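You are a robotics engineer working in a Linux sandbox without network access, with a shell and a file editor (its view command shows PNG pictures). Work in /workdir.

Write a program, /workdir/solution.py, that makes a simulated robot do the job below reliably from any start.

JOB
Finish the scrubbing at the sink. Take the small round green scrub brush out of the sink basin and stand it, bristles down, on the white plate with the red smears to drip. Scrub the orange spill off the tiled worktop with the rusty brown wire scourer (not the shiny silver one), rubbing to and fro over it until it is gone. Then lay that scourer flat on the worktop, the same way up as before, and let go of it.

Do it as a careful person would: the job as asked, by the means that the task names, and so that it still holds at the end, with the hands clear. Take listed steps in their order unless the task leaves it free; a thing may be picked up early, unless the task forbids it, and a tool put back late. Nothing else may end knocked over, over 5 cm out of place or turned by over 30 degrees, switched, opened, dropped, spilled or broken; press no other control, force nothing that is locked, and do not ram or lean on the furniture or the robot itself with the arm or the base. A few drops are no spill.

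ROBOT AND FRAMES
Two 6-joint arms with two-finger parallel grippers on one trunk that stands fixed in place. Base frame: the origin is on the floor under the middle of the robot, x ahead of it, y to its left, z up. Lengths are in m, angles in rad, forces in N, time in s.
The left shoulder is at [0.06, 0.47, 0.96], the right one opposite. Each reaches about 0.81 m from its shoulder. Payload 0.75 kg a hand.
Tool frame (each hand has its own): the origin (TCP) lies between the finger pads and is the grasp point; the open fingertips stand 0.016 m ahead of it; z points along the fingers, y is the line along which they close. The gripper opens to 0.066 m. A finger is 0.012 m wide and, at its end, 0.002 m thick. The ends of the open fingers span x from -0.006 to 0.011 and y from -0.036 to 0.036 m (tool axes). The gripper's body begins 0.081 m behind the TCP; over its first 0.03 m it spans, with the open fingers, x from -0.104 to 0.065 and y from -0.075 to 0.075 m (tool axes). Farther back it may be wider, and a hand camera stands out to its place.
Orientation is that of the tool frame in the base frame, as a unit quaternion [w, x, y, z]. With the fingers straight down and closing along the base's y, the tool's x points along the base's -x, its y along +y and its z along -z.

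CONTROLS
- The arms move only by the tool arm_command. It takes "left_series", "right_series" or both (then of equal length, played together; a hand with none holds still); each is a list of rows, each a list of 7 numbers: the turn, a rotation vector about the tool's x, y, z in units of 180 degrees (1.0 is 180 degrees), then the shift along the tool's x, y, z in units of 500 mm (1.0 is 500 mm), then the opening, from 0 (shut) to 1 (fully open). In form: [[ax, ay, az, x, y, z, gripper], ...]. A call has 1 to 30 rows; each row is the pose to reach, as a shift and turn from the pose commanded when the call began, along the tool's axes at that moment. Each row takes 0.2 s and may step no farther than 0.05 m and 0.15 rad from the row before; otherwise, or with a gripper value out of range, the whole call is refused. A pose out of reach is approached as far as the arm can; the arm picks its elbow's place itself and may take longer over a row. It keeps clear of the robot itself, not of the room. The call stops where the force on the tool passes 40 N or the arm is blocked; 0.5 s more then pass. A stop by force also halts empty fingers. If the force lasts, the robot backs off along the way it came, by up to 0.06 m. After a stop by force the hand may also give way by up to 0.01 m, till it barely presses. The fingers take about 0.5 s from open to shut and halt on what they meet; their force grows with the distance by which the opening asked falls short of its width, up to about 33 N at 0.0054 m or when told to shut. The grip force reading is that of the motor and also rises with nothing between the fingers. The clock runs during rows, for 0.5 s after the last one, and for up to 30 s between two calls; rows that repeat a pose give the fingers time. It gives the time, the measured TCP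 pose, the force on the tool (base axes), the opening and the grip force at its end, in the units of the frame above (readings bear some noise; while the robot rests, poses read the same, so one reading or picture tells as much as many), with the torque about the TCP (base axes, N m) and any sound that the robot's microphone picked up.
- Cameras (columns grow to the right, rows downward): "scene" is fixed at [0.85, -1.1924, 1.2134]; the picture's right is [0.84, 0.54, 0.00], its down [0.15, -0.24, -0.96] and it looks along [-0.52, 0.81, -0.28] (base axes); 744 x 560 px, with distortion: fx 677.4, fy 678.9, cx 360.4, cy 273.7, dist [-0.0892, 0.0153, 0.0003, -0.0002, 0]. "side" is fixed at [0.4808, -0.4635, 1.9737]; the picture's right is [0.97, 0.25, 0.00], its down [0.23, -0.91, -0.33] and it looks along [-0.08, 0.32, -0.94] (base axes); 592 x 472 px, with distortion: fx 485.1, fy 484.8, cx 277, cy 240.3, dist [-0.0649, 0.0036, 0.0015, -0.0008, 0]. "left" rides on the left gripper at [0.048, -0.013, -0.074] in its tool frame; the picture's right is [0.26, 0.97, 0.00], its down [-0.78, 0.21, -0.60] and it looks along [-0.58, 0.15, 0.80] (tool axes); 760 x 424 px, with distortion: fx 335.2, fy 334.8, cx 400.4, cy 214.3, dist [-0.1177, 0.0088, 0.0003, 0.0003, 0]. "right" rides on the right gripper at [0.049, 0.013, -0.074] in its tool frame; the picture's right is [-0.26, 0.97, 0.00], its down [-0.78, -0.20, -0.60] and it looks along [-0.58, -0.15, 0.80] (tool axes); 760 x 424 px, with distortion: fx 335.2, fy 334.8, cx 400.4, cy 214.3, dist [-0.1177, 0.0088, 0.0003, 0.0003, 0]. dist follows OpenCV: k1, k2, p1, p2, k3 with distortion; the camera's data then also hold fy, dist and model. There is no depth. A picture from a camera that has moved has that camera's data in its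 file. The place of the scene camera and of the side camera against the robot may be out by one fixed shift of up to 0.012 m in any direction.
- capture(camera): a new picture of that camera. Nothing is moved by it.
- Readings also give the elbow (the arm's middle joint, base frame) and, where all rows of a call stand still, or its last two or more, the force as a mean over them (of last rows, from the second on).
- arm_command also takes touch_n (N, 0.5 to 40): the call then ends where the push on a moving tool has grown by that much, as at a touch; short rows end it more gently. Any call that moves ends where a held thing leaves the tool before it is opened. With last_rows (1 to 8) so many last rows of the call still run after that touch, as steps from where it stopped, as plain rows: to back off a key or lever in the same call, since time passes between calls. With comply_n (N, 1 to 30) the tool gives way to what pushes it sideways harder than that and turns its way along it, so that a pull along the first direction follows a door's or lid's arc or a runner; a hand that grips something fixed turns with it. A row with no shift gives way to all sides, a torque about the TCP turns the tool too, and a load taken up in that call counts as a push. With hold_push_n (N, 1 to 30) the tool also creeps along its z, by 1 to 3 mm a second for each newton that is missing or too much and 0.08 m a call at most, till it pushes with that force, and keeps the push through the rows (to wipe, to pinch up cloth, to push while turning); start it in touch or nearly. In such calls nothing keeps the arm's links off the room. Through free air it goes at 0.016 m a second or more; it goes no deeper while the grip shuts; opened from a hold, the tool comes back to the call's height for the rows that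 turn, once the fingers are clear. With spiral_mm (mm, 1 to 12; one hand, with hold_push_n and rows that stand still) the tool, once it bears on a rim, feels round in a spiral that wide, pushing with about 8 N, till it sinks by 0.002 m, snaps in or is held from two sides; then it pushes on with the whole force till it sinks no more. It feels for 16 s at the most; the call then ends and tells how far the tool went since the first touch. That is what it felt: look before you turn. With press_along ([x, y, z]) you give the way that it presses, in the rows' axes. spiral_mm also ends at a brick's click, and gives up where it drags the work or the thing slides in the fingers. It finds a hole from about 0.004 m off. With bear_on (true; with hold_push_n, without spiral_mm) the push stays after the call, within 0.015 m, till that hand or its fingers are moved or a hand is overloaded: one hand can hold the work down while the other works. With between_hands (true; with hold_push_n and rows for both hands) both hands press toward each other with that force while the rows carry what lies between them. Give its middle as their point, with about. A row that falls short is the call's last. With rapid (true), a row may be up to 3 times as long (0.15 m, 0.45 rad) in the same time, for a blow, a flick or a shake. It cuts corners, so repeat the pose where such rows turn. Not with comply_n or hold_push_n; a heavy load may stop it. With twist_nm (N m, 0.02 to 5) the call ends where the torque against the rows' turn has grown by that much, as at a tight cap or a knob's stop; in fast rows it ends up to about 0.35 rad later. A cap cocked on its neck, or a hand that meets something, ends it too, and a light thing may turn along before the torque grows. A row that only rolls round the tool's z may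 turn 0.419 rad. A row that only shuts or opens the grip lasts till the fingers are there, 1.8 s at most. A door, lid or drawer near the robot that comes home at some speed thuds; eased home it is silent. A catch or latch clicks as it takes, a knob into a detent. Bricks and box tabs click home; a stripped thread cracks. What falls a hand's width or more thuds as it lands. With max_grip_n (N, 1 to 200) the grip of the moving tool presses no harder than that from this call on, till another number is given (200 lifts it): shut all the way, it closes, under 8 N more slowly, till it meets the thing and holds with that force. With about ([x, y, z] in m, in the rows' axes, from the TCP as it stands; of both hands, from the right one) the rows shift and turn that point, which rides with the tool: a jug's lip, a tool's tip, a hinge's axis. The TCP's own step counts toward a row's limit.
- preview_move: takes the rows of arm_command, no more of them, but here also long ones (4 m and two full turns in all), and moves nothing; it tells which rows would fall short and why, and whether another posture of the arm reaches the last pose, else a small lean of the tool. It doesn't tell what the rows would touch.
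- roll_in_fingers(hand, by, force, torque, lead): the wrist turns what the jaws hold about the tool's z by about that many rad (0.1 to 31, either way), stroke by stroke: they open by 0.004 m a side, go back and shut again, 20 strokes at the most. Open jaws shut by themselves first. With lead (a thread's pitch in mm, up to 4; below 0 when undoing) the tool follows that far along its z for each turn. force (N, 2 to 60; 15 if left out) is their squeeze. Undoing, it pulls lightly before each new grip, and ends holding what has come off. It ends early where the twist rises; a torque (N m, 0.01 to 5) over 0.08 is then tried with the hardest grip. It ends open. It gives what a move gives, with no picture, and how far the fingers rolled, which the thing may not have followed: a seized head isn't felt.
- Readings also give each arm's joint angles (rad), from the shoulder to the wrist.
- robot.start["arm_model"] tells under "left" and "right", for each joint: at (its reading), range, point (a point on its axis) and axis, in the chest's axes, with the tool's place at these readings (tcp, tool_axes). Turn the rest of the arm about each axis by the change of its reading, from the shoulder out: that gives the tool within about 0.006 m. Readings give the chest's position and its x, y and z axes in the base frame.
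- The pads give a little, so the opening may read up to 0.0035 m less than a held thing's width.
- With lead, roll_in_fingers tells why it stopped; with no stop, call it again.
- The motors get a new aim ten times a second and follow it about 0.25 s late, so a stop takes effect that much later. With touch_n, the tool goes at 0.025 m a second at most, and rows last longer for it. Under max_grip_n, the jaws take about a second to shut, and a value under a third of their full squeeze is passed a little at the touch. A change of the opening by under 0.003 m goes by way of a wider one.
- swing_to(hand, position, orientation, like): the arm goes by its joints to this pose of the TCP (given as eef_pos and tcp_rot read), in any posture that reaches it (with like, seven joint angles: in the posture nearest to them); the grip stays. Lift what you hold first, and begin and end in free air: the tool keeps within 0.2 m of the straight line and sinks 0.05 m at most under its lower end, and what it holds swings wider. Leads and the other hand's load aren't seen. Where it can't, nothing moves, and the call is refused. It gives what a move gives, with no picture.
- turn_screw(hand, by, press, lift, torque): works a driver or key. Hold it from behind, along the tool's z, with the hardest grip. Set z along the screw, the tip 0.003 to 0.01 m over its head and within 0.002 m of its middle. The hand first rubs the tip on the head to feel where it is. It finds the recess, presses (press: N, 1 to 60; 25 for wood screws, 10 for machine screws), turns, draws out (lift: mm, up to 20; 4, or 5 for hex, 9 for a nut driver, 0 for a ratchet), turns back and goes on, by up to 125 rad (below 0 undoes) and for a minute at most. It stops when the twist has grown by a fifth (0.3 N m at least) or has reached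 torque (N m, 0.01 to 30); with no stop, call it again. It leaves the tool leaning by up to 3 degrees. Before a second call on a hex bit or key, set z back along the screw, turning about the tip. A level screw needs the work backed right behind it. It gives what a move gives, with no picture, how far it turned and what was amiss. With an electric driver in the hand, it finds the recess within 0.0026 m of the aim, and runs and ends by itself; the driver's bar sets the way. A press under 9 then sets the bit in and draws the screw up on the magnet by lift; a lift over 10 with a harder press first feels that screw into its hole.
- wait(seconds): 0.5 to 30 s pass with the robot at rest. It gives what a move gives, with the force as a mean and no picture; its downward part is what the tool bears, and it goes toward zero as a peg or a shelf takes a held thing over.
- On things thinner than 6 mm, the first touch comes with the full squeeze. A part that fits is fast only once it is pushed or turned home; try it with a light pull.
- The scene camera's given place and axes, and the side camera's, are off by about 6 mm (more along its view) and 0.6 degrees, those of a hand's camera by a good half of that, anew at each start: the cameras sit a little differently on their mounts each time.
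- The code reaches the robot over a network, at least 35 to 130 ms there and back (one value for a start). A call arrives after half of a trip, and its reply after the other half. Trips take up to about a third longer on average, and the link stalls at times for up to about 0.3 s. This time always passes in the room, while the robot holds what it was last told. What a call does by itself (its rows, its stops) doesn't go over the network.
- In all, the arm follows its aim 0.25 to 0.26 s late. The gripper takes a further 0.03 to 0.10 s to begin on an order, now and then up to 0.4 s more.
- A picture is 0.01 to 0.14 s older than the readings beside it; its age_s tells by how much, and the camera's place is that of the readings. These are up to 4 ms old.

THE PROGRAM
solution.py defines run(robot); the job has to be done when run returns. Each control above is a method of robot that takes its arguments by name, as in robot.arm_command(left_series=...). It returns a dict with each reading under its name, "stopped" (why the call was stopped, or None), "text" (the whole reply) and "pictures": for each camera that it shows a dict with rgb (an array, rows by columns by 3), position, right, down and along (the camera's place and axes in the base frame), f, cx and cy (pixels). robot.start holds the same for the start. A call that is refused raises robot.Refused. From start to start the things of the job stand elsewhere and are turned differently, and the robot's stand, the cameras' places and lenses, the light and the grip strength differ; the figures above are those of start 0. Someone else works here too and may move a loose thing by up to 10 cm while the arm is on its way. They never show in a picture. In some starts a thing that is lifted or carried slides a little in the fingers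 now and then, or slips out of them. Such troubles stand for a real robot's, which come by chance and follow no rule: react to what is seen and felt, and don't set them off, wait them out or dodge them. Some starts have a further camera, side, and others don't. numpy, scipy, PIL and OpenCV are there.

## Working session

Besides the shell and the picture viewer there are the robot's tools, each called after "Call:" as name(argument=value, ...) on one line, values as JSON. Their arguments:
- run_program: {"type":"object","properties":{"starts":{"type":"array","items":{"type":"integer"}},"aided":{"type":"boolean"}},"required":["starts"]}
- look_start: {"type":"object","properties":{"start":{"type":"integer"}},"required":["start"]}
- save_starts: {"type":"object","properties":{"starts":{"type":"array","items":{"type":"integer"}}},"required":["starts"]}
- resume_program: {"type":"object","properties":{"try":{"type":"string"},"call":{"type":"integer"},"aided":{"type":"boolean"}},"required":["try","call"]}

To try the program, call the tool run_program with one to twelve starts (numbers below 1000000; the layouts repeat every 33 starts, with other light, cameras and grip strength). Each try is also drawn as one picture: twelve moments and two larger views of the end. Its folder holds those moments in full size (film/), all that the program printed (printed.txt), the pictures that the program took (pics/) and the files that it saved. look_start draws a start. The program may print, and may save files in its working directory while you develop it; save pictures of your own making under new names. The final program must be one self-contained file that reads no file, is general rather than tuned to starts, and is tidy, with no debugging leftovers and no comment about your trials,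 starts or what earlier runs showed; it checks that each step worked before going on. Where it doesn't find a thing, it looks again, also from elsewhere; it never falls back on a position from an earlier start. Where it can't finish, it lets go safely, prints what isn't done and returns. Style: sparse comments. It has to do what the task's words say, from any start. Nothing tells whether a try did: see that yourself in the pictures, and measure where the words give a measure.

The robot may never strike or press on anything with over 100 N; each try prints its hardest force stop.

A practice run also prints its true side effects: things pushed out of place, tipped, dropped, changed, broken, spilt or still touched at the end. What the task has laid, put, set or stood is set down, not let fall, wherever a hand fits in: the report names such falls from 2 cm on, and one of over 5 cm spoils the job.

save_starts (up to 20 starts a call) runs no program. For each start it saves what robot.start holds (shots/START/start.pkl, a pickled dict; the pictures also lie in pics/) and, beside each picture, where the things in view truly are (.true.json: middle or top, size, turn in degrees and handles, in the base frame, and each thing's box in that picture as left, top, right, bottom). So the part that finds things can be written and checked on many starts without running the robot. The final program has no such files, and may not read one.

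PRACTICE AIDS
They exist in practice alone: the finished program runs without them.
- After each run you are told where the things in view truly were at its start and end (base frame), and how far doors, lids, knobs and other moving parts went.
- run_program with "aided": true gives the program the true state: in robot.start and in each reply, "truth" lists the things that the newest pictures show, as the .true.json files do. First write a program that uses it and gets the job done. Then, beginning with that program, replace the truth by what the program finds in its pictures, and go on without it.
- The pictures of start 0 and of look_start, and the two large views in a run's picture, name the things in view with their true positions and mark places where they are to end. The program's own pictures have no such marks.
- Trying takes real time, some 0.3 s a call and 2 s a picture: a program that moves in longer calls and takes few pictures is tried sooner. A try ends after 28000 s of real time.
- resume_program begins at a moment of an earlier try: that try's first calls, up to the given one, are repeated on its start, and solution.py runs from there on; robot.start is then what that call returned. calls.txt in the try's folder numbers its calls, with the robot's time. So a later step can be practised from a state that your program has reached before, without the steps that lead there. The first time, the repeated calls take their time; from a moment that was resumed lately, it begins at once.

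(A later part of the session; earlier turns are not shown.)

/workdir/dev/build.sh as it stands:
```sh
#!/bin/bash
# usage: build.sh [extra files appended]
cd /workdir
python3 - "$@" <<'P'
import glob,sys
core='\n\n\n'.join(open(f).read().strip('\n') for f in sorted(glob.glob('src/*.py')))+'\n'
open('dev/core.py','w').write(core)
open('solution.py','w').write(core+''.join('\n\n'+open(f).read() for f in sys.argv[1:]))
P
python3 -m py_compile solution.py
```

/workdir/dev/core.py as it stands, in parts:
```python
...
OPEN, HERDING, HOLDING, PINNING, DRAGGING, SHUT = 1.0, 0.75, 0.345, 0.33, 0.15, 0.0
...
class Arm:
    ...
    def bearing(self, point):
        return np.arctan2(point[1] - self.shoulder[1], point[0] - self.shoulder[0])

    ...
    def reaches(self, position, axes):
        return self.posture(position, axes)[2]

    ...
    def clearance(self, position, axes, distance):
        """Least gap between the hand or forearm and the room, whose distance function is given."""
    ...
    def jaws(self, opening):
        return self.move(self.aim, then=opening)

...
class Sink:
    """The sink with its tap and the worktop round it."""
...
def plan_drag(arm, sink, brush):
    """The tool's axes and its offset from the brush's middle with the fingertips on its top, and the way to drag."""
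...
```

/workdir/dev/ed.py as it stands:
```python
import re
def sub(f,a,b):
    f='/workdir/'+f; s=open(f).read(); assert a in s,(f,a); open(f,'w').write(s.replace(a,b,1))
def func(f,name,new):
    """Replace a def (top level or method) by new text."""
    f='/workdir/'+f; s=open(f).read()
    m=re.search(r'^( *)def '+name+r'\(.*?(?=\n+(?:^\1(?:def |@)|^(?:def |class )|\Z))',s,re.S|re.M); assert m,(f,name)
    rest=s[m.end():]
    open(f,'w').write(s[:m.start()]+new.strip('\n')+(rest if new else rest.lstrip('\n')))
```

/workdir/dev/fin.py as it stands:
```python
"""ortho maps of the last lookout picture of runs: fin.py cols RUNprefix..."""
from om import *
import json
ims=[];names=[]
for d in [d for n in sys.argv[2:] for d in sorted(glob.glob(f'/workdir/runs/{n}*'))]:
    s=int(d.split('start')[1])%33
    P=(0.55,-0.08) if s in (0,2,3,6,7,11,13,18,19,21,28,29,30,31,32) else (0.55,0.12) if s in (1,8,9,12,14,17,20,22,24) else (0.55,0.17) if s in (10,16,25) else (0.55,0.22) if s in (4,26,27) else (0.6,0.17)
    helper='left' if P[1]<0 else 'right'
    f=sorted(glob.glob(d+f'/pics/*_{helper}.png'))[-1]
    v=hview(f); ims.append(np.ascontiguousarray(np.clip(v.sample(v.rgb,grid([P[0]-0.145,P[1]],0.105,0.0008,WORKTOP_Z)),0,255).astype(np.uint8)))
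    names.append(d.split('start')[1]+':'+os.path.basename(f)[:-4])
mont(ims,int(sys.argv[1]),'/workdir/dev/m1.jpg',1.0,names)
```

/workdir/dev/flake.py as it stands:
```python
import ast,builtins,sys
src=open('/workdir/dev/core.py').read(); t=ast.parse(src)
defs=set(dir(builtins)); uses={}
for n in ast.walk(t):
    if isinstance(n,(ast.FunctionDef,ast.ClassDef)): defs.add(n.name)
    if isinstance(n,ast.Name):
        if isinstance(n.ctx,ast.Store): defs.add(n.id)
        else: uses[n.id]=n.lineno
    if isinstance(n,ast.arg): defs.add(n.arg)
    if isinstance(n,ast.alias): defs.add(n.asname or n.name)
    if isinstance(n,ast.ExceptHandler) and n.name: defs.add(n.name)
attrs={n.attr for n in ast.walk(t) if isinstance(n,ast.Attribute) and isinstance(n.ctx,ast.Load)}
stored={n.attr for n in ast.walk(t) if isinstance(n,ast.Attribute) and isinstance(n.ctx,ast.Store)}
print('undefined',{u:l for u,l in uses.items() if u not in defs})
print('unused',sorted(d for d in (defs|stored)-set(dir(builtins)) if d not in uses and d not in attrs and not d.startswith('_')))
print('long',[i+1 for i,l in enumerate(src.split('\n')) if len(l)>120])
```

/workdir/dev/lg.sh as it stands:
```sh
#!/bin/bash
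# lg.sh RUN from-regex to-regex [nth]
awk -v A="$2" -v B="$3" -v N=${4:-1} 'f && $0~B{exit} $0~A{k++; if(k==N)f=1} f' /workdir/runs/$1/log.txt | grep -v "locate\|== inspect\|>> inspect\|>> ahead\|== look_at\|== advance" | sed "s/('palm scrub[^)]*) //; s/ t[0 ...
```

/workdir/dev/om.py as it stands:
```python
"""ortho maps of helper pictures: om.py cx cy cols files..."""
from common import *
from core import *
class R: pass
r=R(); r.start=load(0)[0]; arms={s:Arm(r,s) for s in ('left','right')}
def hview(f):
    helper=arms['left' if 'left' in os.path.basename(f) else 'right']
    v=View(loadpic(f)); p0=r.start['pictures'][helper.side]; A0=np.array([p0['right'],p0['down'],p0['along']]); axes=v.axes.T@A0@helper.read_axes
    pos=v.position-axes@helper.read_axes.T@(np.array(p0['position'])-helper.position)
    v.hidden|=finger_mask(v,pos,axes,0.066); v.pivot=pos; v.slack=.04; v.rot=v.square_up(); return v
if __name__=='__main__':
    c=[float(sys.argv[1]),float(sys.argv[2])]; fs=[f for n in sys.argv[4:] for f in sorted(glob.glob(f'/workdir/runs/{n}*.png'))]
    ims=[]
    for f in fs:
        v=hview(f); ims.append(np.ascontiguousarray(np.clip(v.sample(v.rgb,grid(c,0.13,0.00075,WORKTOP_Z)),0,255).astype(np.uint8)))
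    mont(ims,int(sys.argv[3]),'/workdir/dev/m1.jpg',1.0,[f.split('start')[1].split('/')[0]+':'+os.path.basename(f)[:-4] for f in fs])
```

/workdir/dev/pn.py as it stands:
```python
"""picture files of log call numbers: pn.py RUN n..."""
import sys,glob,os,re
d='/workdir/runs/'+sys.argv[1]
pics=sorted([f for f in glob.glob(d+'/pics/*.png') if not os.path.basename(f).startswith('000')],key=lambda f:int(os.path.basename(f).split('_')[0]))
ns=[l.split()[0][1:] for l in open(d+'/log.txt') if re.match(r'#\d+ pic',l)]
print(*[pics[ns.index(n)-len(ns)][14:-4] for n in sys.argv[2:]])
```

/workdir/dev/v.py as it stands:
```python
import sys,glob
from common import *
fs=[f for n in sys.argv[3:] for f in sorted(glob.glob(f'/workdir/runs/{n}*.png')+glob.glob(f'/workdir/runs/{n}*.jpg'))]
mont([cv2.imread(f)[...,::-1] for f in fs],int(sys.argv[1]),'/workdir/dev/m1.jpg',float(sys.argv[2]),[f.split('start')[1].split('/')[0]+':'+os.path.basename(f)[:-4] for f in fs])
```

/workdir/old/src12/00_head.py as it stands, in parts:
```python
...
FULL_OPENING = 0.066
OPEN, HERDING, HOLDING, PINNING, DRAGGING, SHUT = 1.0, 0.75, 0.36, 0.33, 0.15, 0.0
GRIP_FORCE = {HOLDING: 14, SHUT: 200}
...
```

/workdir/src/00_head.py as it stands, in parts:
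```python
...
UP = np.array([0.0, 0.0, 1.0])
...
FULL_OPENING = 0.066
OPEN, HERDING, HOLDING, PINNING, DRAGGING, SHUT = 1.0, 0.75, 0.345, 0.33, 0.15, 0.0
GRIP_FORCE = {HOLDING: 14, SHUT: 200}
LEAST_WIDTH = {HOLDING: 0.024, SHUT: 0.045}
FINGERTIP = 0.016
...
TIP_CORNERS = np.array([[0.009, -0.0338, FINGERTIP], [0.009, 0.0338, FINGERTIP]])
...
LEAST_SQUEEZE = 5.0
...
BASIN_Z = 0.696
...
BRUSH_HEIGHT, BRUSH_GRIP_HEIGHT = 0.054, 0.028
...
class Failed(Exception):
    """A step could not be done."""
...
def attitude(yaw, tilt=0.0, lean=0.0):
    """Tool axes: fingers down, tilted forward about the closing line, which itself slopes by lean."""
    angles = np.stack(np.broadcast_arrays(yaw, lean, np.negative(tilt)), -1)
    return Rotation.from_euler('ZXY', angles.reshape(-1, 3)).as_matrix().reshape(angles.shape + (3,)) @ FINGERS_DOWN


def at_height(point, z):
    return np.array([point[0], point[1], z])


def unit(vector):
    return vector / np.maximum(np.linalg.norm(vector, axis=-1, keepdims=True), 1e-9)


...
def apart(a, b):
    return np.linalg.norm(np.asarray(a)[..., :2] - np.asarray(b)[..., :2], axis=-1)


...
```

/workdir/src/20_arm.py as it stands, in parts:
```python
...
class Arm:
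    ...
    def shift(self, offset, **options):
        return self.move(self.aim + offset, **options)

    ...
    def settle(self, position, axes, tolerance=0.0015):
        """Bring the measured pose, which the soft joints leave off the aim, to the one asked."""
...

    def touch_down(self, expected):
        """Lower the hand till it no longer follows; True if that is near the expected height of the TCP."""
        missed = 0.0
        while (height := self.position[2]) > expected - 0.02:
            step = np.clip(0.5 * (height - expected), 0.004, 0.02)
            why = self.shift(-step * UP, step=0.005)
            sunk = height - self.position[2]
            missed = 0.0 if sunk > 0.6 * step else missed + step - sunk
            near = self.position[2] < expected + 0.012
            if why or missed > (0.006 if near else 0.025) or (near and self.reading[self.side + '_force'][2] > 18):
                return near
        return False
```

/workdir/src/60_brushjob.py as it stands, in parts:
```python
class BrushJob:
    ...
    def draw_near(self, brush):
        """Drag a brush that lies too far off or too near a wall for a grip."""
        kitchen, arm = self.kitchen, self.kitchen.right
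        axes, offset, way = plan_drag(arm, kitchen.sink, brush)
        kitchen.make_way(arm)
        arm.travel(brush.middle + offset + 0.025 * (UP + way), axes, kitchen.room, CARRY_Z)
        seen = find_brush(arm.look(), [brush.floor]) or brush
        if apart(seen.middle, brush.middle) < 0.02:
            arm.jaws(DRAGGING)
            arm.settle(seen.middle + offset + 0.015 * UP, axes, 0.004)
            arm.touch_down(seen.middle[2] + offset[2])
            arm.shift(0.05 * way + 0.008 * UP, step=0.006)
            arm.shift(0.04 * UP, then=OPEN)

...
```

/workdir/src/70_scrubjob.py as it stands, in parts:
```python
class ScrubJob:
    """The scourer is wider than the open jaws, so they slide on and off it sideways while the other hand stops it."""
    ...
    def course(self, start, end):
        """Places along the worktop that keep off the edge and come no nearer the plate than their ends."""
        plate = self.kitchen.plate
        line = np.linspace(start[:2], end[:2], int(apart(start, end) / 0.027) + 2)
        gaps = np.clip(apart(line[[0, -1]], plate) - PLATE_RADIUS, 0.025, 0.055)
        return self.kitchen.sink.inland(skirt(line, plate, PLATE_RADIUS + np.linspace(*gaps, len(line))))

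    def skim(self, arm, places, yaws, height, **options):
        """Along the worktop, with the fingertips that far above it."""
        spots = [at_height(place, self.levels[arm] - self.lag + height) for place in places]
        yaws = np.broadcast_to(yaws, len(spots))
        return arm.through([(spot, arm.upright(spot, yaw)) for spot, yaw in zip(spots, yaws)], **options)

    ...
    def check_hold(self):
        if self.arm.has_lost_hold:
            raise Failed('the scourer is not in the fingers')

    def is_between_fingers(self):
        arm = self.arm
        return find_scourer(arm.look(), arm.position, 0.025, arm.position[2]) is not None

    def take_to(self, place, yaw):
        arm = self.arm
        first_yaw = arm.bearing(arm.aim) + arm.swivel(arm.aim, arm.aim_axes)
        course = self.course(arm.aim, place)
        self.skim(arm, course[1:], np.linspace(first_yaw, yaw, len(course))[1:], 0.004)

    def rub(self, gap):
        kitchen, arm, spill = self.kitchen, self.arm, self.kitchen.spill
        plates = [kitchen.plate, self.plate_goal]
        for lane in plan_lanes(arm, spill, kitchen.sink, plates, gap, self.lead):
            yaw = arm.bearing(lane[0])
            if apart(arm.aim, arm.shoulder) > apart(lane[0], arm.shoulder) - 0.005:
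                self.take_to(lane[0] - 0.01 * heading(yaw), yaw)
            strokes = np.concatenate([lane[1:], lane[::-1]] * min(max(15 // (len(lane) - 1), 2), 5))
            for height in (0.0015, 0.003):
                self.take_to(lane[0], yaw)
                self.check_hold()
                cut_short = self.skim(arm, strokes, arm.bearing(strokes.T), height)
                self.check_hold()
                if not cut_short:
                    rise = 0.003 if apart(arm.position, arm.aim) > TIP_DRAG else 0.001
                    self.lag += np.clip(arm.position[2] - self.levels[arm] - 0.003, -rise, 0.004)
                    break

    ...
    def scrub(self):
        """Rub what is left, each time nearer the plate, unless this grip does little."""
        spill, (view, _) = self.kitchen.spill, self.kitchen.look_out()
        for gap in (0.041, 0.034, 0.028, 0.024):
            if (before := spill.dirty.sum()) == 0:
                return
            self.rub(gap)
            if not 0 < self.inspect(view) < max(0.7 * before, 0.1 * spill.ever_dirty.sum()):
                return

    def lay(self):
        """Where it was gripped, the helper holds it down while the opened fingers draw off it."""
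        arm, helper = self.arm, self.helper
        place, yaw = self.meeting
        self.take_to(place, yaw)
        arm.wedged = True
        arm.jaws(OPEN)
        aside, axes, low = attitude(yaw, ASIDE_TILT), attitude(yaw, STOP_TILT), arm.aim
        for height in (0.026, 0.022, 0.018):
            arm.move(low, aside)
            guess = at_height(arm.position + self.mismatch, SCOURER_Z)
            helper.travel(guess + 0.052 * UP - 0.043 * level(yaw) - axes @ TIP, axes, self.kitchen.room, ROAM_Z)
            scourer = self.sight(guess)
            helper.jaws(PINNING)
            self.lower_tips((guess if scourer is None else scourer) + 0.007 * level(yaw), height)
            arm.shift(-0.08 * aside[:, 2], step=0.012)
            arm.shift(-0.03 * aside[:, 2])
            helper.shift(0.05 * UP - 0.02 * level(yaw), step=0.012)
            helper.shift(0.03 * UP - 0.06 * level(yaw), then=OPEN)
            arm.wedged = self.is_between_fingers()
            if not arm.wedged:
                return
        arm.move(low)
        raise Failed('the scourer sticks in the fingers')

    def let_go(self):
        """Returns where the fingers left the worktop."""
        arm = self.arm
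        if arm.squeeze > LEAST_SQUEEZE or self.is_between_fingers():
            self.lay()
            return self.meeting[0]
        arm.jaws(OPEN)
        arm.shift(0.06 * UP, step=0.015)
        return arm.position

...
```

```bash
cd /workdir/dev; cat > p.py <<'E'
from ed import *
sub('src/00_head.py','1.0, 0.75, 0.345, 0.33, 0.15, 0.0','1.0, 0.75, 0.36, 0.33, 0.15, 0.0')
sub('src/00_head.py','HOLDING: 0.024,','HOLDING: 0.028,')
sub('src/70_scrubjob.py','''min(max(15 // (len(lane) - 1), 2), 5))''','''times)''')
sub('src/70_scrubjob.py','def rub(self, gap):','def rub(self, gap, times):')
sub('src/70_scrubjob.py','for gap in (0.041, 0.034, 0.028, 0.024):','for gap, times in ((0.041, 2), (0.034, 4), (0.028, 4), (0.024, 4)):')
sub('src/70_scrubjob.py','self.rub(gap)','self.rub(gap, times)')
sub('src/70_scrubjob.py','''        self.skim(arm, course[1:], np.linspace''','''        return self.skim(arm, course[1:], np.linspace''')
sub('src/70_scrubjob.py','''    def lay(self):
        """Where it was gripped, the helper holds it down while the opened fingers draw off it."""
        arm, helper = self.arm, self.helper
        place, yaw = self.meeting
        self.take_to(place, yaw)
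''','''    def lay(self, yaw):
        """The helper holds it down while the opened fingers draw off it."""
        arm, helper = self.arm, self.helper
''')
sub('src/70_scrubjob.py','''        """Returns where the fingers left the worktop."""
        arm = self.arm
        if arm.squeeze > LEAST_SQUEEZE or self.is_between_fingers():
            self.lay()
            return self.meeting[0]
''','''        """If it is still held, lay it where it was gripped. Returns where the fingers left the worktop."""
        arm, (place, yaw) = self.arm, self.meeting
        for tries_left in (2, 1, 0):
            if arm.squeeze < LEAST_SQUEEZE and not self.is_between_fingers():
                break
            cut_short = self.take_to(place, yaw)
            if not (cut_short and tries_left):
                self.lay(yaw)
                return place
''')
sub('src/70_scrubjob.py',"raise Failed('the scourer is not in the fingers')","raise Failed('the scourer is not firmly in the fingers')")
E
python3 p.py; cd ..; dev/build.sh dev/dbg.py; python3 dev/flake.py; cd dev; cat > t1.py <<'E'
from om import *
print(r.start['arm_model']['right']['range'], r.start['arm_model']['right']['at'])
arm=arms['right']; sink=Sink([0.3886,0.0274])
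class B: pass
b=B(); b.middle=np.array([0.7397,-0.1284,0.7221]); b.upright=True; b.floor=BASIN_Z
swivel, tilt, lean = (values.ravel() for values in np.meshgrid(np.arange(-1.6, 1.61, 0.2), np.arange(-0.4, 1.4, 0.01), [-0.3, 0, 0.3]))
axes = attitude(arm.bearing(b.middle) + swivel, tilt, lean)
way = unit(at_height(arm.shoulder, b.middle[2]) - b.middle)
offsets = (BRUSH_HEIGHT - BRUSH_GRIP_HEIGHT) * UP - axes @ TIP_CORNERS.mean(0)
print(apart(b.middle,arm.shoulder))
for s in np.arange(0.0,0.035,0.003):
    p=b.middle+offsets+s*way; ok=arm.reaches(p,axes); c=arm.clearance(p,axes,sink.distance)
    print(round(s,3),ok.sum(), c[ok].max() if ok.any() else None, tilt[ok][np.argmax(c[ok])] if ok.any() else None)
E
python3 t1.py; grep -l "draw_near" ../runs/*/log.txt; grep -h "joint angles" ../runs/086_start190/calls.txt | head -2; head -c 600 ../runs/086_start190/calls.txt
```

```text
undefined {}
unused []
long []
[[-3.05433, 3.05433], [-1.81514, 1.22173], [0.0, 0.0], [0.03491, 3.10669], [-3.05433, 3.05433], [-1.8326, 2.19911], [-3.05433, 3.05433]] [-0.96115, 0.04294, 0.0, 1.45944, -0.00105, 1.67325, -0.9622]
0.760712429239854
0.0 0 None None
0.003 0 None None
0.006 0 None None
0.009 0 None None
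0.012 0 None None
0.015 6 0.018730099123934883 0.9700000000000012
0.018 32 0.022649074079498316 0.9200000000000012
0.021 65 0.025619974593804072 0.8800000000000011
0.024 160 0.02816363169017041 0.8600000000000011
0.027 203 0.030581541801457446 0.8300000000000011
0.03 236 0.0326297880301712 0.800000000000001
0.033 262 0.03466683485064508 0.780000000000001
../runs/045_start124/log.txt
../runs/047_start124/log.txt
../runs/049_start124/log.txt
../runs/050_start124/log.txt
../runs/051_start124/log.txt
../runs/056_start138/log.txt
../runs/056_start146/log.txt
../runs/072_start147/log.txt
../runs/075_start136/log.txt
../runs/075_start137/log.txt
../runs/077_start136/log.txt
../runs/078_start137/log.txt
../runs/086_start190/log.txt
1 2.2 s arm_command
2 2.2 s capture
3 5.2 s arm_command
4 5.3 s capture
5 9.2 s arm_command
6 12.1 s arm_command
7 12.1 s capture
8 15.1 s arm_command
9 18.6 s arm_command
10 18.6 s capture
11 19.6 s arm_command
12 19.6 s capture
13 19.8 s capture
14 22.7 s arm_command
15 22.8 s capture
16 27.0 s arm_command
17 27.1 s capture
18 31.5 s arm_command
19 31.6 s capture
20 32.5 s arm_command
21 34.3 s arm_command
22 37.8 s arm_command
23 37.9 s capture
24 41.2 s arm_command
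```

```bash
cd /workdir/dev; for r in 072_start147 056_start138; do ./lg.sh $r ">> draw_near" ">> is_done" | grep -v Brush | cut -c1-175; done
```

```text
#25 r n15 [.6249 -.1342 .8029] y31 t43 lag [3.2 2.1 7.7] Fz 4.6 | right S[.613 .335 .92] -151.0 0)
#27 r n1 [.6245 -.1341 .8013] y31 t43 lag [2.8 2.2 6.1] Fz 3.8 w .0095 .1 {'then': .15} 
#28 r n3 [.6432 -.1316 .778] y31 t43 lag [-2.1 3.5 1.9] Fz 6.3 w .0095 .1 
#29 r n1 [.6482 -.1325 .7818] y31 t43 lag [-2.0 3.9 1.5] Fz 4.7 w .0095 .0 
#30 r n2 [.6474 -.133 .7744] y31 t42 lag [-2.8 3.4 1.4] Fz 7.6 w .0095 .0 
#31 r n1 [.6478 -.1329 .7714] y31 t42 lag [-2.4 3.5 2.4] Fz 7.5 w .0095 .1 
#32 r n1 [.649 -.1329 .7698] y31 t43 lag [-1.2 3.5 4.8] Fz 9.5 w .0095 .5 
#33 r n1 [.6503 -.1325 .7695] y31 t43 lag [.1 3.9 8.5] Fz 10.4 w .0095 .1 
#34 r n9 [.6161 -.1595 .7821] y30 t44 lag [8.8 2.4 13.1] Fz -8.5 w .0095 .0 
#35 r n2 [.6065 -.1607 .8054] y30 t43 lag [-.8 1.2 -3.6] Fz -10.5 {'then': 1.0} 
>> seek ([.6469 -.1213 .7264])
>> look_at right [.6469 -.1213 .7264] .36 .985
#36 r n10 [.5007 -.1701 .991] y31 t6 lag [1.5 .1 -.6] Fz 5.9 | right S[.613 .335 .92] -151.0 0)

!! draw_near the brush is out of reach
!! do the brush is out of reach
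>> park left
>> park right
#41 r n11 [.3123 -.4666 1.0815] y0 t2 lag [2.3 3.4 1.5] Fz 6.6 
```

```bash
cd /workdir/dev; cat > p.py <<'E'
from ed import *
sub('src/20_arm.py','def touch_down(self, expected):','def touch_down(self, expected, way=-UP):')
sub('src/20_arm.py','why = self.shift(-step * UP, step=0.005)','why = self.shift(step * way, step=0.005)')
sub('src/40_plan.py','''    offsets = (BRUSH_HEIGHT - BRUSH_GRIP_HEIGHT) * UP - axes @ TIP_CORNERS.mean(0)
    places = brush.middle + offsets + 0.008 * way
    usable = arm.reaches(places, axes) & (arm.clearance(places, axes, sink.distance) > 0)
    if brush.floor != BASIN_Z or not usable.any():
        raise Failed('the brush is out of reach')
    best = np.argmin(np.where(usable, np.abs(swivel) + 3 * np.abs(lean) - 0.1 * tilt, np.inf))
    return axes[best], offsets[best], way
''','''    for short in np.arange(0, 0.022, 0.003):
        offsets = (BRUSH_HEIGHT - BRUSH_GRIP_HEIGHT) * UP + short * way - axes @ TIP_CORNERS.mean(0)
        places = brush.middle + offsets
        usable = arm.reaches(places, axes) & (arm.clearance(places, axes, sink.distance) > 0)
        if brush.floor == BASIN_Z and usable.any():
            best = np.argmin(np.where(usable, np.abs(swivel) + 3 * np.abs(lean) - 0.1 * tilt, np.inf))
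            return axes[best], offsets[best], way
    raise Failed('the brush is out of reach')
''')
sub('src/60_brushjob.py','''            arm.settle(seen.middle + offset + 0.015 * UP, axes, 0.004)
            arm.touch_down(seen.middle[2] + offset[2])
''','''            down = 0.55 * way - UP
            arm.settle(seen.middle + offset - 0.015 * down, axes, 0.004)
            arm.touch_down(seen.middle[2] + offset[2], down)
''')
E
python3 p.py; cat > e30.py <<'E'
def _stop(self): raise Failed('stop')
ScrubJob.do = _stop
E
cd ..; dev/build.sh dev/dbg.py dev/e30.py; python3 dev/flake.py
```

```text
undefined {}
unused []
long []
```

```bash
cd /workdir/dev; cat > p.py <<'E'
from ed import *
sub('src/60_brushjob.py','''            arm.jaws(DRAGGING)
            down = 0.55 * way - UP
''','''            axes, offset, way = plan_drag(arm, kitchen.sink, seen)
            down = 0.55 * way - UP
            arm.jaws(DRAGGING)
''')
E
python3 p.py; cd ..; dev/build.sh dev/dbg.py dev/e30.py; python3 dev/flake.py
```

```text
undefined {}
unused []
long []
```

Call:
resume_program(try="086_start190", call=24, aided=true)

```text
start 190: the program ran to its end; ended at 87 s after 31 calls; force stops 0; side effects: none; picture: runs/087_start190/film.png
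truly, at the start (base frame, m): palm scrub brush middle [0.675, -0.209, 0.723], turned 115.0 degrees; side plate middle [0.55, 0.17, 0.913], turned -90.0 degrees; worn rusty scourer middle [0.367, 0.304, 0.92], turned 150.0 degrees; dish brush middle [0.685, 0.325, 0.923], turned -86.0 degrees; cereal bowl middle [0.6, 0.55, 0.937], turned -90.0 degrees
truly, at the end (base frame, m): palm scrub brush middle [0.752, -0.131, 0.723], turned 115.0 degrees; side plate middle [0.55, 0.17, 0.913], turned -90.0 degrees; worn rusty scourer middle [0.367, 0.304, 0.92], turned 150.0 degrees; cereal bowl middle [0.6, 0.55, 0.937], turned -90.0 degrees; top drawer middle [0.552, 0.37, 0.767], slid to 0.0 (shut 0.0, open 0.64)
truly, parts that move: top drawer slides from 0 (shut) to 640 (open) mm: 0 at the start, 0 to 0 on the way, 0 at the end; cream cleanser flip lid turns from 0 (shut) to 150 (open) degrees: -0 at the start, -0 to -0 on the way, -0 at the end; tap spout turns from 0 (shut) to 55 (open) degrees: 0 at the start, 0 to 0 on the way, 0 at the end; temperature knob turns from 0 (shut) to 80 (open) degrees: -0 at the start, -0 to -0 on the way, -0 at the end; tap lever turns from 0 (shut) to 28 (open) degrees: 0 at the start, 0 to 0 on the way, 0 at the end; soap pump slides from 0 (shut) to 13 (open) mm: -0 at the start, -0 to -0 on the way, -0 at the end; dispenser neck turns from 0 (shut) to 60 (open) degrees: 0 at the start, 0 to 0 on the way, 0 at the end
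Not done: standing the brush on the plate, scrubbing the spill away (the brush is out of reach).
real 87 s; failures: ['the brush is out of reach']
```

```bash
cd /workdir/dev; awk '/>> draw_near/{k++} k>=1' ../runs/087_start190/log.txt | sed 's/yaw=.*floor/ floor/; s/(.worn.*//' | cut -c1-230 | head -32; python3 v.py 2 0.8 $(python3 pn.py 087_start190 $(awk '/>> draw_near/{k++} k>=1' ../runs/087_start190/log.txt | grep -m2 -o "^#[0-9]* pic" | tr -d '#a-z'))
```

```text
>> draw_near Brush{middle=[0.7416, -0.1304, 0.7171]  floor=0.696 misfit=0.1716 share=1}
#15 r n14 t68.0 [0.69, -0.1583, 0.7837] <y26 t52 l-1> lag [-3.9, -4.1, -1.3] F [-18.4, -11.9, 6.1] w 0.066 0.2  
#16 pic right ('palm scrub', [0.74, -0.133, 0.723], 119.0, 0) 
   == find_brush Brush{middle=[0.7388, -0.1288, 0.7224]  floor=0.696 misfit=0.1937 share=1}
#17 r n1 t69.8 [0.6911, -0.1574, 0.7839] <y27 t52 l-0> lag [-2.8, -3.2, -1.1] F [-12.8, -6.1, 6.0] w 0.0093 0.1 {'then': 0.15} 
#18 r n3 t70.9 [0.7252, -0.139, 0.7805] <y26 t53 l-0> lag [-3.8, -7.0, -0.7] F [-27.4, -15.5, 7.1] w 0.0093 0.1  
#19 r n2 t71.9 [0.7266, -0.1382, 0.7812] <y26 t54 l-0> lag [1.4, -4.3, 7.7] F [11.5, 7.3, 0.5] w 0.0093 0.1  
#20 r n2 t72.9 [0.7204, -0.1403, 0.7659] <y27 t53 l-0> lag [-0.8, -4.4, 0.4] F [22.4, 11.8, -6.1] w 0.0093 0.0  
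#21 r n1 t73.7 [0.7198, -0.1408, 0.7641] <y27 t54 l-0> lag [0.5, -3.9, 2.6] F [27.5, 14.4, -5.8] w 0.0093 0.1  
#22 r n1 t74.4 [0.7193, -0.1409, 0.7641] <y27 t54 l-1> lag [2.0, -3.1, 6.6] F [26.7, 15.1, -6.2] w 0.0093 0.2  
   -- ["arm can: row 8 (row 8: the arm can't take that pose from this posture; short by 0.005 m and 0.0 rad)"]
#24 swing [0.6798, -0.1606, 0.754] [0.677, -0.1618, 0.7474] None
#24 r n9 t78.0 [0.677, -0.1618, 0.7474] <y27 t52 l-0> lag [4.4, -1.5, -18.1] F [-5.7, -5.5, 5.9] w 0.0093 0.1  out of reach
#25 r n2 t79.1 [0.6755, -0.1629, 0.7755] <y27 t51 l-1> lag [-1.5, -1.1, -11.9] F [17.1, 12.9, -11.4] w 0.066 0.3 {'then': 1.0} 
>> seek ([0.7416, -0.1304, 0.7171])
>> search ([0.7416, -0.1304, 0.7171]) -0.1
>> look_at right [0.7416, -0.1304, 0.7171] 0.36 0.985 -0.1
#26 r n14 t82.6 [0.5462, -0.1889, 0.9865] <y27 t11 l-0> lag [-0.1, -3.2, -7.7] F [-18.5, -11.4, -7.8] w 0.066 0.1  
#27 pic right ('palm scrub', [0.752, -0.131, 0.723], 115.0, 0) 
   == look_at View
   == find_brush Brush{middle=[0.7543, -0.1284, 0.7191]  floor=0.696 misfit=0.1681 share=1}
   == search Brush{middle=[0.7543, -0.1284, 0.7191]  floor=0.696 misfit=0.1681 share=1}
   == seek Brush{middle=[0.7543, -0.1284, 0.7191]  floor=0.696 misfit=0.1681 share=1}
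>> is_done Brush{middle=[0.7543, -0.1284, 0.7191]  floor=0.696 misfit=0.1681 share=1}
   == is_done False
>> choose Brush{middle=[0.7543, -0.1284, 0.7191]  floor=0.696 misfit=0.1681 share=1}
   == plan_brush_move (inf, None, None)
   == plan_brush_move (inf, None, None)
   == choose (None, None)
>> draw_near Brush{middle=[0.7543, -0.1284, 0.7191]  floor=0.696 misfit=0.1681 share=1}
!! draw_near the brush is out of reach
!! do the brush is out of reach
```

View /workdir/dev/m1.jpg

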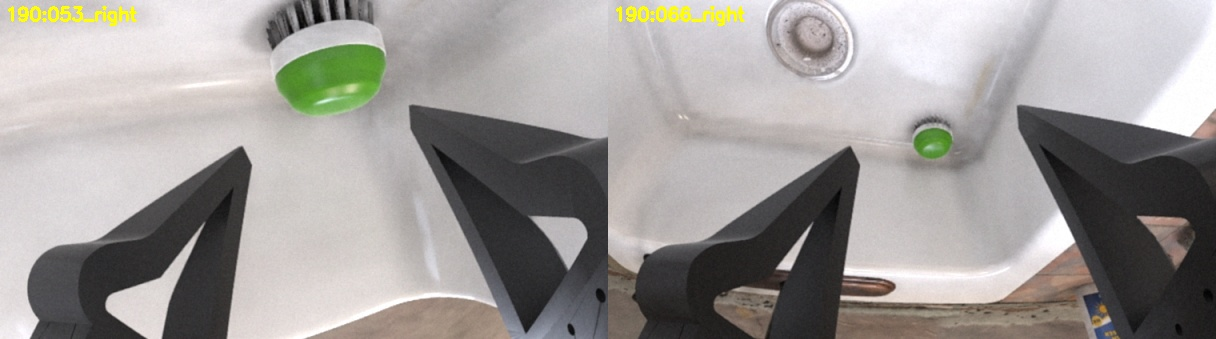

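```bash
cd /workdir/dev; for r in 051_start124 056_start146 072_start147; do echo $r; awk '/>> draw_near/{k++} k>=1' ../runs/$r/log.txt | sed 's/yaw=.*upright/ up/; s/(.worn.*//; s/\b0\././g; s/, / /g' | grep "draw_near\|palm\|find_brush\|^#[0-9]* r n" | cut -c1-140 | head -15; done; grep -n "" ../runs/051_start124/calls.txt | head -3; head -5 ../runs/051_start124/log.txt | cut -c1-100
```

```text
051_start124
>> draw_near Brush{middle=[.7538 -.1878 .7251]  up=True floor=.696 misfit=.1032 share=1}
#3 r n14 t54.5 [.7194 -.1997 .79] <y22 t53 l-0> lag [-4.2 .4 -2.8] F [-22.0 -6.2 8.0] w .0659 .1  
#4 pic right ('palm scrub' [.755 -.185 .723] 127.0 0) 
   == find_brush Brush{middle=[.7536 -.1833 .7229]  up=True floor=.696 misfit=.2146 share=.9375}
#5 r n1 t56.0 [.7204 -.1982 .7901] <y22 t53 l0> lag [-3.2 1.9 -2.7] F [-20.0 -3.7 7.6] w .01 .1 {'then': .15} 
#6 r n3 t57.2 [.7466 -.19 .7809] <y22 t54 l-0> lag [-3.1 -1.9 -2.4] F [-28.3 -10.2 7.8] w .01 .0  
#7 r n2 t58.2 [.7464 -.1899 .7743] <y22 t54 l0> lag [-3.3 -1.8 -1.4] F [-25.5 -9.2 9.1] w .01 .1  
#8 r n1 t59.0 [.7472 -.1896 .7741] <y21 t54 l-0> lag [-2.5 -1.5 2.8] F [-5.4 -2.0 6.5] w .01 .1  
#10 r n1 t60.5 [.7442 -.1909 .7663] <y22 t54 l0> lag [-5.5 -2.8 -.8] F [18.6 6.6 1.4] w .01 .1  out of reach
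#12 r n9 t64.1 [.696 -.2109 .7569] <y21 t52 l0> lag [-1.9 -1.2 -17.4] F [-.4 -.7 3.6] w .01 .1  out of reach
#13 r n2 t65.4 [.6942 -.2124 .783] <y21 t50 l-0> lag [-1.8 -1.5 -13.9] F [19.6 5.2 -11.8] w .0659 .0 {'then': 1.0} 
#14 r n10 t68.2 [.5556 -.2295 .9955] <y22 t10 l0> lag [.8 -1.4 -6.6] F [26.7 12.6 7.0] w .0659 .1  
#15 pic right ('palm scrub' [.752 -.187 .723] 127.0 0) 
   == find_brush Brush{middle=[.7495 -.1866 .7251]  up=True floor=.696 misfit=.1522 share=1}
>> draw_near Brush{middle=[.7495 -.1866 .7251]  up=True floor=.696 misfit=.1522 share=1}
056_start146
>> draw_near Brush{middle=[.7113 -.183 .7236]  up=True floor=.696 misfit=.1551 share=1}
#32 r n14 t52.3 [.6857 -.1948 .7941] <y24 t48 l-0> lag [2.7 .6 2.1] F [-8.7 -2.0 5.4] w .0659 .1  
#33 pic right ('palm scrub' [.712 -.177 .723] -144.0 0) 
   == find_brush Brush{middle=[.7143 -.1849 .723]  up=True floor=.696 misfit=.1728 share=.9444}
#34 r n1 t53.5 [.6863 -.1966 .7921] <y23 t48 l-0> lag [3.3 -1.2 .1] F [-16.1 -5.8 4.9] w .0099 .0 {'then': .15} 
#35 r n2 t54.5 [.7067 -.1858 .7814] <y24 t48 l0> lag [1.1 .4 .2] F [-21.4 -7.0 5.9] w .0099 .0  
#36 r n2 t55.5 [.7059 -.1863 .7729] <y24 t48 l0> lag [.3 -.1 -.8] F [-20.1 -6.0 8.1] w .0099 .0  
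#37 r n1 t56.4 [.7064 -.1857 .7682] <y24 t48 l0> lag [.8 .5 -1.5] F [-20.6 -7.3 7.5] w .0099 .1  
#38 r n1 t57.1 [.7075 -.1856 .7679] <y24 t48 l0> lag [1.9 .6 2.2] F [-20.2 -6.7 10.1] w .0099 .0  
#39 r n1 t57.9 [.7084 -.1852 .7676] <y24 t48 l0> lag [2.8 1.0 5.9] F [-18.6 -6.2 10.4] w .0102 .4  
#40 r n9 t60.3 [.6638 -.2042 .7673] <y24 t48 l-0> lag [3.9 2.1 -2.4] F [13.6 1.4 -11.8] w .0102 .1  
#41 r n2 t61.8 [.6623 -.2053 .8032] <y24 t48 l0> lag [2.4 1.0 -6.5] F [14.6 3.8 -12.2] w .0659 .0 {'then': 1.0} 
#42 r n13 t65.1 [.5601 -.214 .9901] <y23 t6 l-0> lag [1.3 -.3 1.3] F [-24.6 -12.4 -8.5] w .0659 .0  
#43 pic right ('palm scrub' [.672 -.192 .723] -145.0 0) 
   == find_brush Brush{middle=[.6698 -.1951 .723]  up=True floor=.696 misfit=.1396 share=1}
072_start147
>> draw_near Brush{middle=[.6469 -.1213 .7264]  up=True floor=.696 misfit=.1553 share=1}
#25 r n15 t39.7 [.6249 -.1342 .8029] <y31 t43 l0> lag [3.2 2.1 7.7] F [-1.0 -.1 4.6] w .066 .1  
#26 pic right ('palm scrub' [.647 -.122 .723] 56.0 0) 
   == find_brush Brush{middle=[.6518 -.1307 .7234]  up=True floor=.696 misfit=.1668 share=.6181}
#27 r n1 t41.2 [.6245 -.1341 .8013] <y31 t43 l0> lag [2.8 2.2 6.1] F [-4.7 -3.8 3.8] w .0095 .1 {'then': .15} 
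#28 r n3 t42.5 [.6432 -.1316 .778] <y31 t43 l0> lag [-2.1 3.5 1.9] F [-22.2 -10.0 6.3] w .0095 .1  
#29 r n1 t43.4 [.6482 -.1325 .7818] <y31 t43 l-0> lag [-2.0 3.9 1.5] F [-21.5 -10.4 4.7] w .0095 .0  
#30 r n2 t44.5 [.6474 -.133 .7744] <y31 t42 l0> lag [-2.8 3.4 1.4] F [-20.0 -9.3 7.6] w .0095 .0  
#31 r n1 t45.3 [.6478 -.1329 .7714] <y31 t42 l0> lag [-2.4 3.5 2.4] F [-18.5 -7.8 7.5] w .0095 .1  
#32 r n1 t46.2 [.649 -.1329 .7698] <y31 t43 l-0> lag [-1.2 3.5 4.8] F [-21.2 -8.6 9.5] w .0095 .5  
#33 r n1 t47.0 [.6503 -.1325 .7695] <y31 t43 l-0> lag [.1 3.9 8.5] F [-21.3 -8.9 10.4] w .0095 .1  
#34 r n9 t49.5 [.6161 -.1595 .7821] <y30 t44 l-0> lag [8.8 2.4 13.1] F [22.3 6.0 -8.5] w .0095 .0  
#35 r n2 t50.6 [.6065 -.1607 .8054] <y30 t43 l-0> lag [-.8 1.2 -3.6] F [16.4 5.9 -10.5] w .066 .0 {'then': 1.0} 
#36 r n10 t53.4 [.5007 -.1701 .991] <y31 t6 l1> lag [1.5 .1 -.6] F [23.2 15.1 5.9] w .066 .1  
#37 pic right ('palm scrub' [.619 -.137 .723] 57.0 0) 
1:1 2.3 s arm_command
2:2 2.3 s capture
3:3 5.7 s arm_command
>> seek ([0.75, -0.18, 0.724])
>> look_at right [0.75, -0.18, 0.724] 0.36 0.985
#1 r n1 t50.6 [0.5529, -0.2221, 0.9972] <y22 t11 l-0> lag [1.4, 0.5, -3.8] F [25.3, 11.7, 7.1] w 0.0
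#2 pic right ('palm scrub', [0.755, -0.185, 0.723], 127.0, 0) ('worn rusty', [0.367, 0.304, 0.92], 1
   == look_at View
```

```bash
cd /workdir; awk '$2>45 && $2<55' runs/051_start124/calls.txt
```

```text
31 46.0 s arm_command
32 49.4 s arm_command
33 49.4 s capture
34 49.5 s capture
35 49.6 s capture
36 50.6 s arm_command
37 50.6 s capture
38 54.5 s arm_command
39 54.6 s capture
```

Call:
resume_program(try="051_start124", call=33, aided=true)

```text
start 124: the program ran to its end; ended at 183 s after 100 calls; force stops 0; side effects: none; picture: runs/088_start124/film.png
truly, at the start (base frame, m): palm scrub brush middle [0.675, -0.209, 0.723], turned 115.0 degrees; side plate middle [0.55, 0.17, 0.913], turned -90.0 degrees; worn rusty scourer middle [0.367, 0.304, 0.92], turned 150.0 degrees; dish brush middle [0.685, 0.325, 0.923], turned -86.0 degrees; top drawer middle [0.552, 0.37, 0.767], slid to 0.0 (shut 0.0, open 0.64); cereal bowl middle [0.6, 0.55, 0.937], turned -90.0 degrees; steel scourer middle [0.78, 0.22, 0.92], turned -90.0 degrees
truly, at the end (base frame, m): palm scrub brush middle [0.55, 0.168, 0.936], turned 149.0 degrees; side plate middle [0.55, 0.171, 0.913], turned -90.0 degrees; worn rusty scourer middle [0.367, 0.304, 0.92], turned 150.0 degrees; cereal bowl middle [0.6, 0.55, 0.937], turned -90.0 degrees; rubber sink stopper middle [0.37, 0.8, 0.917], turned -90.0 degrees; top drawer middle [0.552, 0.37, 0.767], slid to 0.0 (shut 0.0, open 0.64)
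truly, parts that move: top drawer slides from 0 (shut) to 640 (open) mm: 0 at the start, 0 to 0 on the way, 0 at the end; cream cleanser flip lid turns from 0 (shut) to 150 (open) degrees: -0 at the start, -0 to -0 on the way, -0 at the end; tap spout turns from 0 (shut) to 55 (open) degrees: 0 at the start, 0 to 0 on the way, 0 at the end; temperature knob turns from 0 (shut) to 80 (open) degrees: -0 at the start, -0 to -0 on the way, -0 at the end; tap lever turns from 0 (shut) to 28 (open) degrees: 0 at the start, 0 to 0 on the way, 0 at the end; soap pump slides from 0 (shut) to 13 (open) mm: -0 at the start, -0 to -0 on the way, -0 at the end; second drawer slides from 0 (shut) to 640 (open) mm: 0 at the start, 0 to 0 on the way, 0 at the end; spray bottle trigger turns from 0 (shut) to 20 (open) degrees: -0 at the start, -0 to -0 on the way, -0 at the end
Not done: scrubbing the spill away and laying the scourer flat (stop).
real 206 s; failures: []
```

```bash
cd /workdir/dev; awk '/>> draw_near/{k++} k>=1' ../runs/088_start124/log.txt | sed 's/yaw=.*upright/ up/; s/(.worn.*//; s/\b0\././g; s/, / /g' | grep "draw_near\|palm\|^#[0-9]* r n" | cut -c1-140 | head -30
```

```text
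>> draw_near Brush{middle=[.7512 -.1842 .7244]  up=True floor=.696 misfit=.1564 share=1}
#15 r n14 t75.7 [.716 -.1995 .7907] <y22 t52 l-0> lag [-2.4 -1.7 -1.5] F [-21.8 -8.1 6.9] w .0659 .0  
#16 pic right ('palm scrub' [.755 -.185 .723] 127.0 0) 
#17 r n1 t77.1 [.7164 -.1991 .7908] <y22 t52 l0> lag [-2.0 -1.3 -1.4] F [-10.7 -4.1 5.3] w .01 .0 {'then': .15} 
#18 r n3 t78.4 [.7473 -.1848 .7805] <y23 t54 l-0> lag [-3.0 -1.8 -1.0] F [-30.2 -12.5 7.5] w .01 .1  
#19 r n2 t79.5 [.7485 -.1834 .7826] <y23 t54 l0> lag [2.2 1.2 8.9] F [13.2 5.3 1.0] w .01 .1  
#20 r n3 t80.6 [.7419 -.1855 .7663] <y23 t54 l0> lag [.0 .9 1.3] F [22.8 9.7 -5.8] w .01 .1  
#21 r n1 t81.4 [.742 -.1857 .7658] <y23 t54 l-0> lag [2.1 1.6 4.8] F [29.4 11.5 -5.9] w .01 .1  
#22 r n1 t82.2 [.7413 -.186 .7656] <y23 t55 l-0> lag [3.5 2.1 8.6] F [28.5 11.3 -5.6] w .01 .0  
#23 r n9 t84.6 [.6901 -.2093 .7545] <y22 t53 l-1> lag [-1.5 -2.0 -10.5] F [23.1 5.4 -12.5] w .01 .1  
#24 r n2 t85.8 [.6906 -.2085 .7959] <y22 t53 l-1> lag [-1.0 -1.2 -9.1] F [19.8 8.1 -11.4] w .0659 .0 {'then': 1.0} 
#25 r n10 t88.7 [.5543 -.2267 .9976] <y22 t11 l0> lag [1.9 -1.0 -3.9] F [25.2 12.4 5.6] w .0659 .0  
#26 pic right ('palm scrub' [.754 -.187 .723] 124.0 0) 
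>> draw_near Brush{middle=[.7512 -.186 .7263]  up=True floor=.696 misfit=.1727 share=1}
#27 r n14 t92.7 [.7172 -.1997 .7921] <y22 t53 l0> lag [-3.8 -1.3 -1.9] F [-22.9 -7.6 6.4] w .0659 .1  
#28 pic right ('palm scrub' [.754 -.187 .723] 124.0 0) 
#29 r n1 t94.1 [.7179 -.1988 .7921] <y22 t53 l0> lag [-3.1 -.4 -1.9] F [-20.9 -6.2 6.8] w .0104 .0 {'then': .15} 
#31 r n3 t96.1 [.7459 -.1885 .7753] <y22 t53 l-0> lag [-6.6 -4.3 -7.1] F [6.0 1.4 3.8] w .0104 .1  out of reach
#32 r n2 t97.1 [.7423 -.1894 .7668] <y22 t52 l-0> lag [-1.1 .1 -3.6] F [14.0 6.3 1.0] w .0104 .1  
#33 r n1 t97.9 [.742 -.1891 .7657] <y22 t53 l-0> lag [.6 1.3 -.7] F [26.6 10.8 -1.8] w .0104 .1  
#34 r n1 t98.7 [.7418 -.1892 .7658] <y22 t53 l0> lag [2.5 2.0 3.4] F [27.7 11.6 -3.0] w .0104 .0  
#35 r n9 t101.0 [.6935 -.211 .7659] <y22 t52 l-0> lag [.4 -.7 -4.5] F [21.6 8.9 -8.0] w .0104 .0  
#36 r n2 t102.0 [.6919 -.2104 .7983] <y22 t52 l-0> lag [-1.2 -.1 -12.1] F [20.3 9.4 -10.3] w .0659 .0 {'then': 1.0} 
#37 r n10 t104.7 [.5535 -.229 .9955] <y22 t11 l0> lag [1.2 -2.0 -7.9] F [25.7 12.6 5.4] w .0659 .0  
#38 pic right ('palm scrub' [.707 -.208 .723] 124.0 0) 
#39 r n13 t108.4 [.6355 -.2268 .779] <y12 t40 l5> lag [-5.2 -1.8 -3.4] F [-13.9 -6.7 6.3] w .0659 .1  
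#40 pic right ('palm scrub' [.707 -.208 .723] 124.0 0) 
#41 r n3 t109.7 [.6729 -.2143 .7671] <y13 t40 l6> lag [-3.7 -1.1 -4.7] F [-19.7 -9.4 5.2] w .0659 .0  
#42 r n1 t110.5 [.6746 -.2167 .7674] <y12 t40 l5> lag [-.5 -2.8 -5.8] F [2.9 .3 -2.1] w .0659 .0  
#43 r n1 t111.2 [.6704 -.215 .7635] <y12 t40 l5> lag [-1.5 -2.7 -10.7] F [21.2 9.7 -8.7] w .0659 .0  
```

```bash
cd /workdir; dev/build.sh dev/dbg.py; cd dev; python3 fin.py 4 086; for r in 134 164 179; do echo $r $(grep "residue\|>> rub\|>> let_go\|>> push_plate" ../runs/086_start$r/log.txt | sed 's/ *== residue//; s/\b0\././g; s/, / /g; s/push_plate.*/push/' | tr '\n' ';'); done
```

```text
134 3098 hidden 4 [-.0002 .0007];>> push; 3152 hidden 0 [.0011 -.0];>> push; 3203 hidden 0 [.002 -.002];>> push; 3202 hidden 0 [.002 -.0017];>> rub .041;>> let_go; 3105 hidden 2415 [.001 -.0013]; 3085 hidden 1211 [-.0017 -.0025];>> rub .041; 351 hidden 351 [.0347 -.0433]; 145 hidden 145 [.022 -.0591];>> let_go; 6 hidden 6 [.0208 -.0407];
164 3123 hidden 0 [.0025 -.0015];>> push; 3112 hidden 0 [.0023 .0004];>> push; 3198 hidden 0 [.0042 -.0012];>> push; 3235 hidden 0 [.0045 -.0023];>> push; 3204 hidden 0 [.0056 -.0001];>> rub .041; 679 hidden 661 [.0355 -.0402]; 391 hidden 352 [.0268 -.0496];>> rub .034; 361 hidden 352 [.023 -.0515]; 360 hidden 352 [.0228 -.0516];>> rub .028; 352 hidden 352 [.0216 -.0523]; 352 hidden 352 [.0216 -.0523];>> let_go; 0 hidden 0 ;
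179 3536 hidden 2 [.0003 .0005];>> push; 3227 hidden 0 [.0011 .0001];>> rub .041; 5 hidden 0 [-.0322 -.064];>> rub .034; 37 hidden 0 [-.0372 -.0629];>> rub .028; 33 hidden 0 [-.0371 -.062];>> rub .024; 5 hidden 0 [-.0358 -.0632];>> let_go; 8 hidden 0 [-.0356 -.0634];
```

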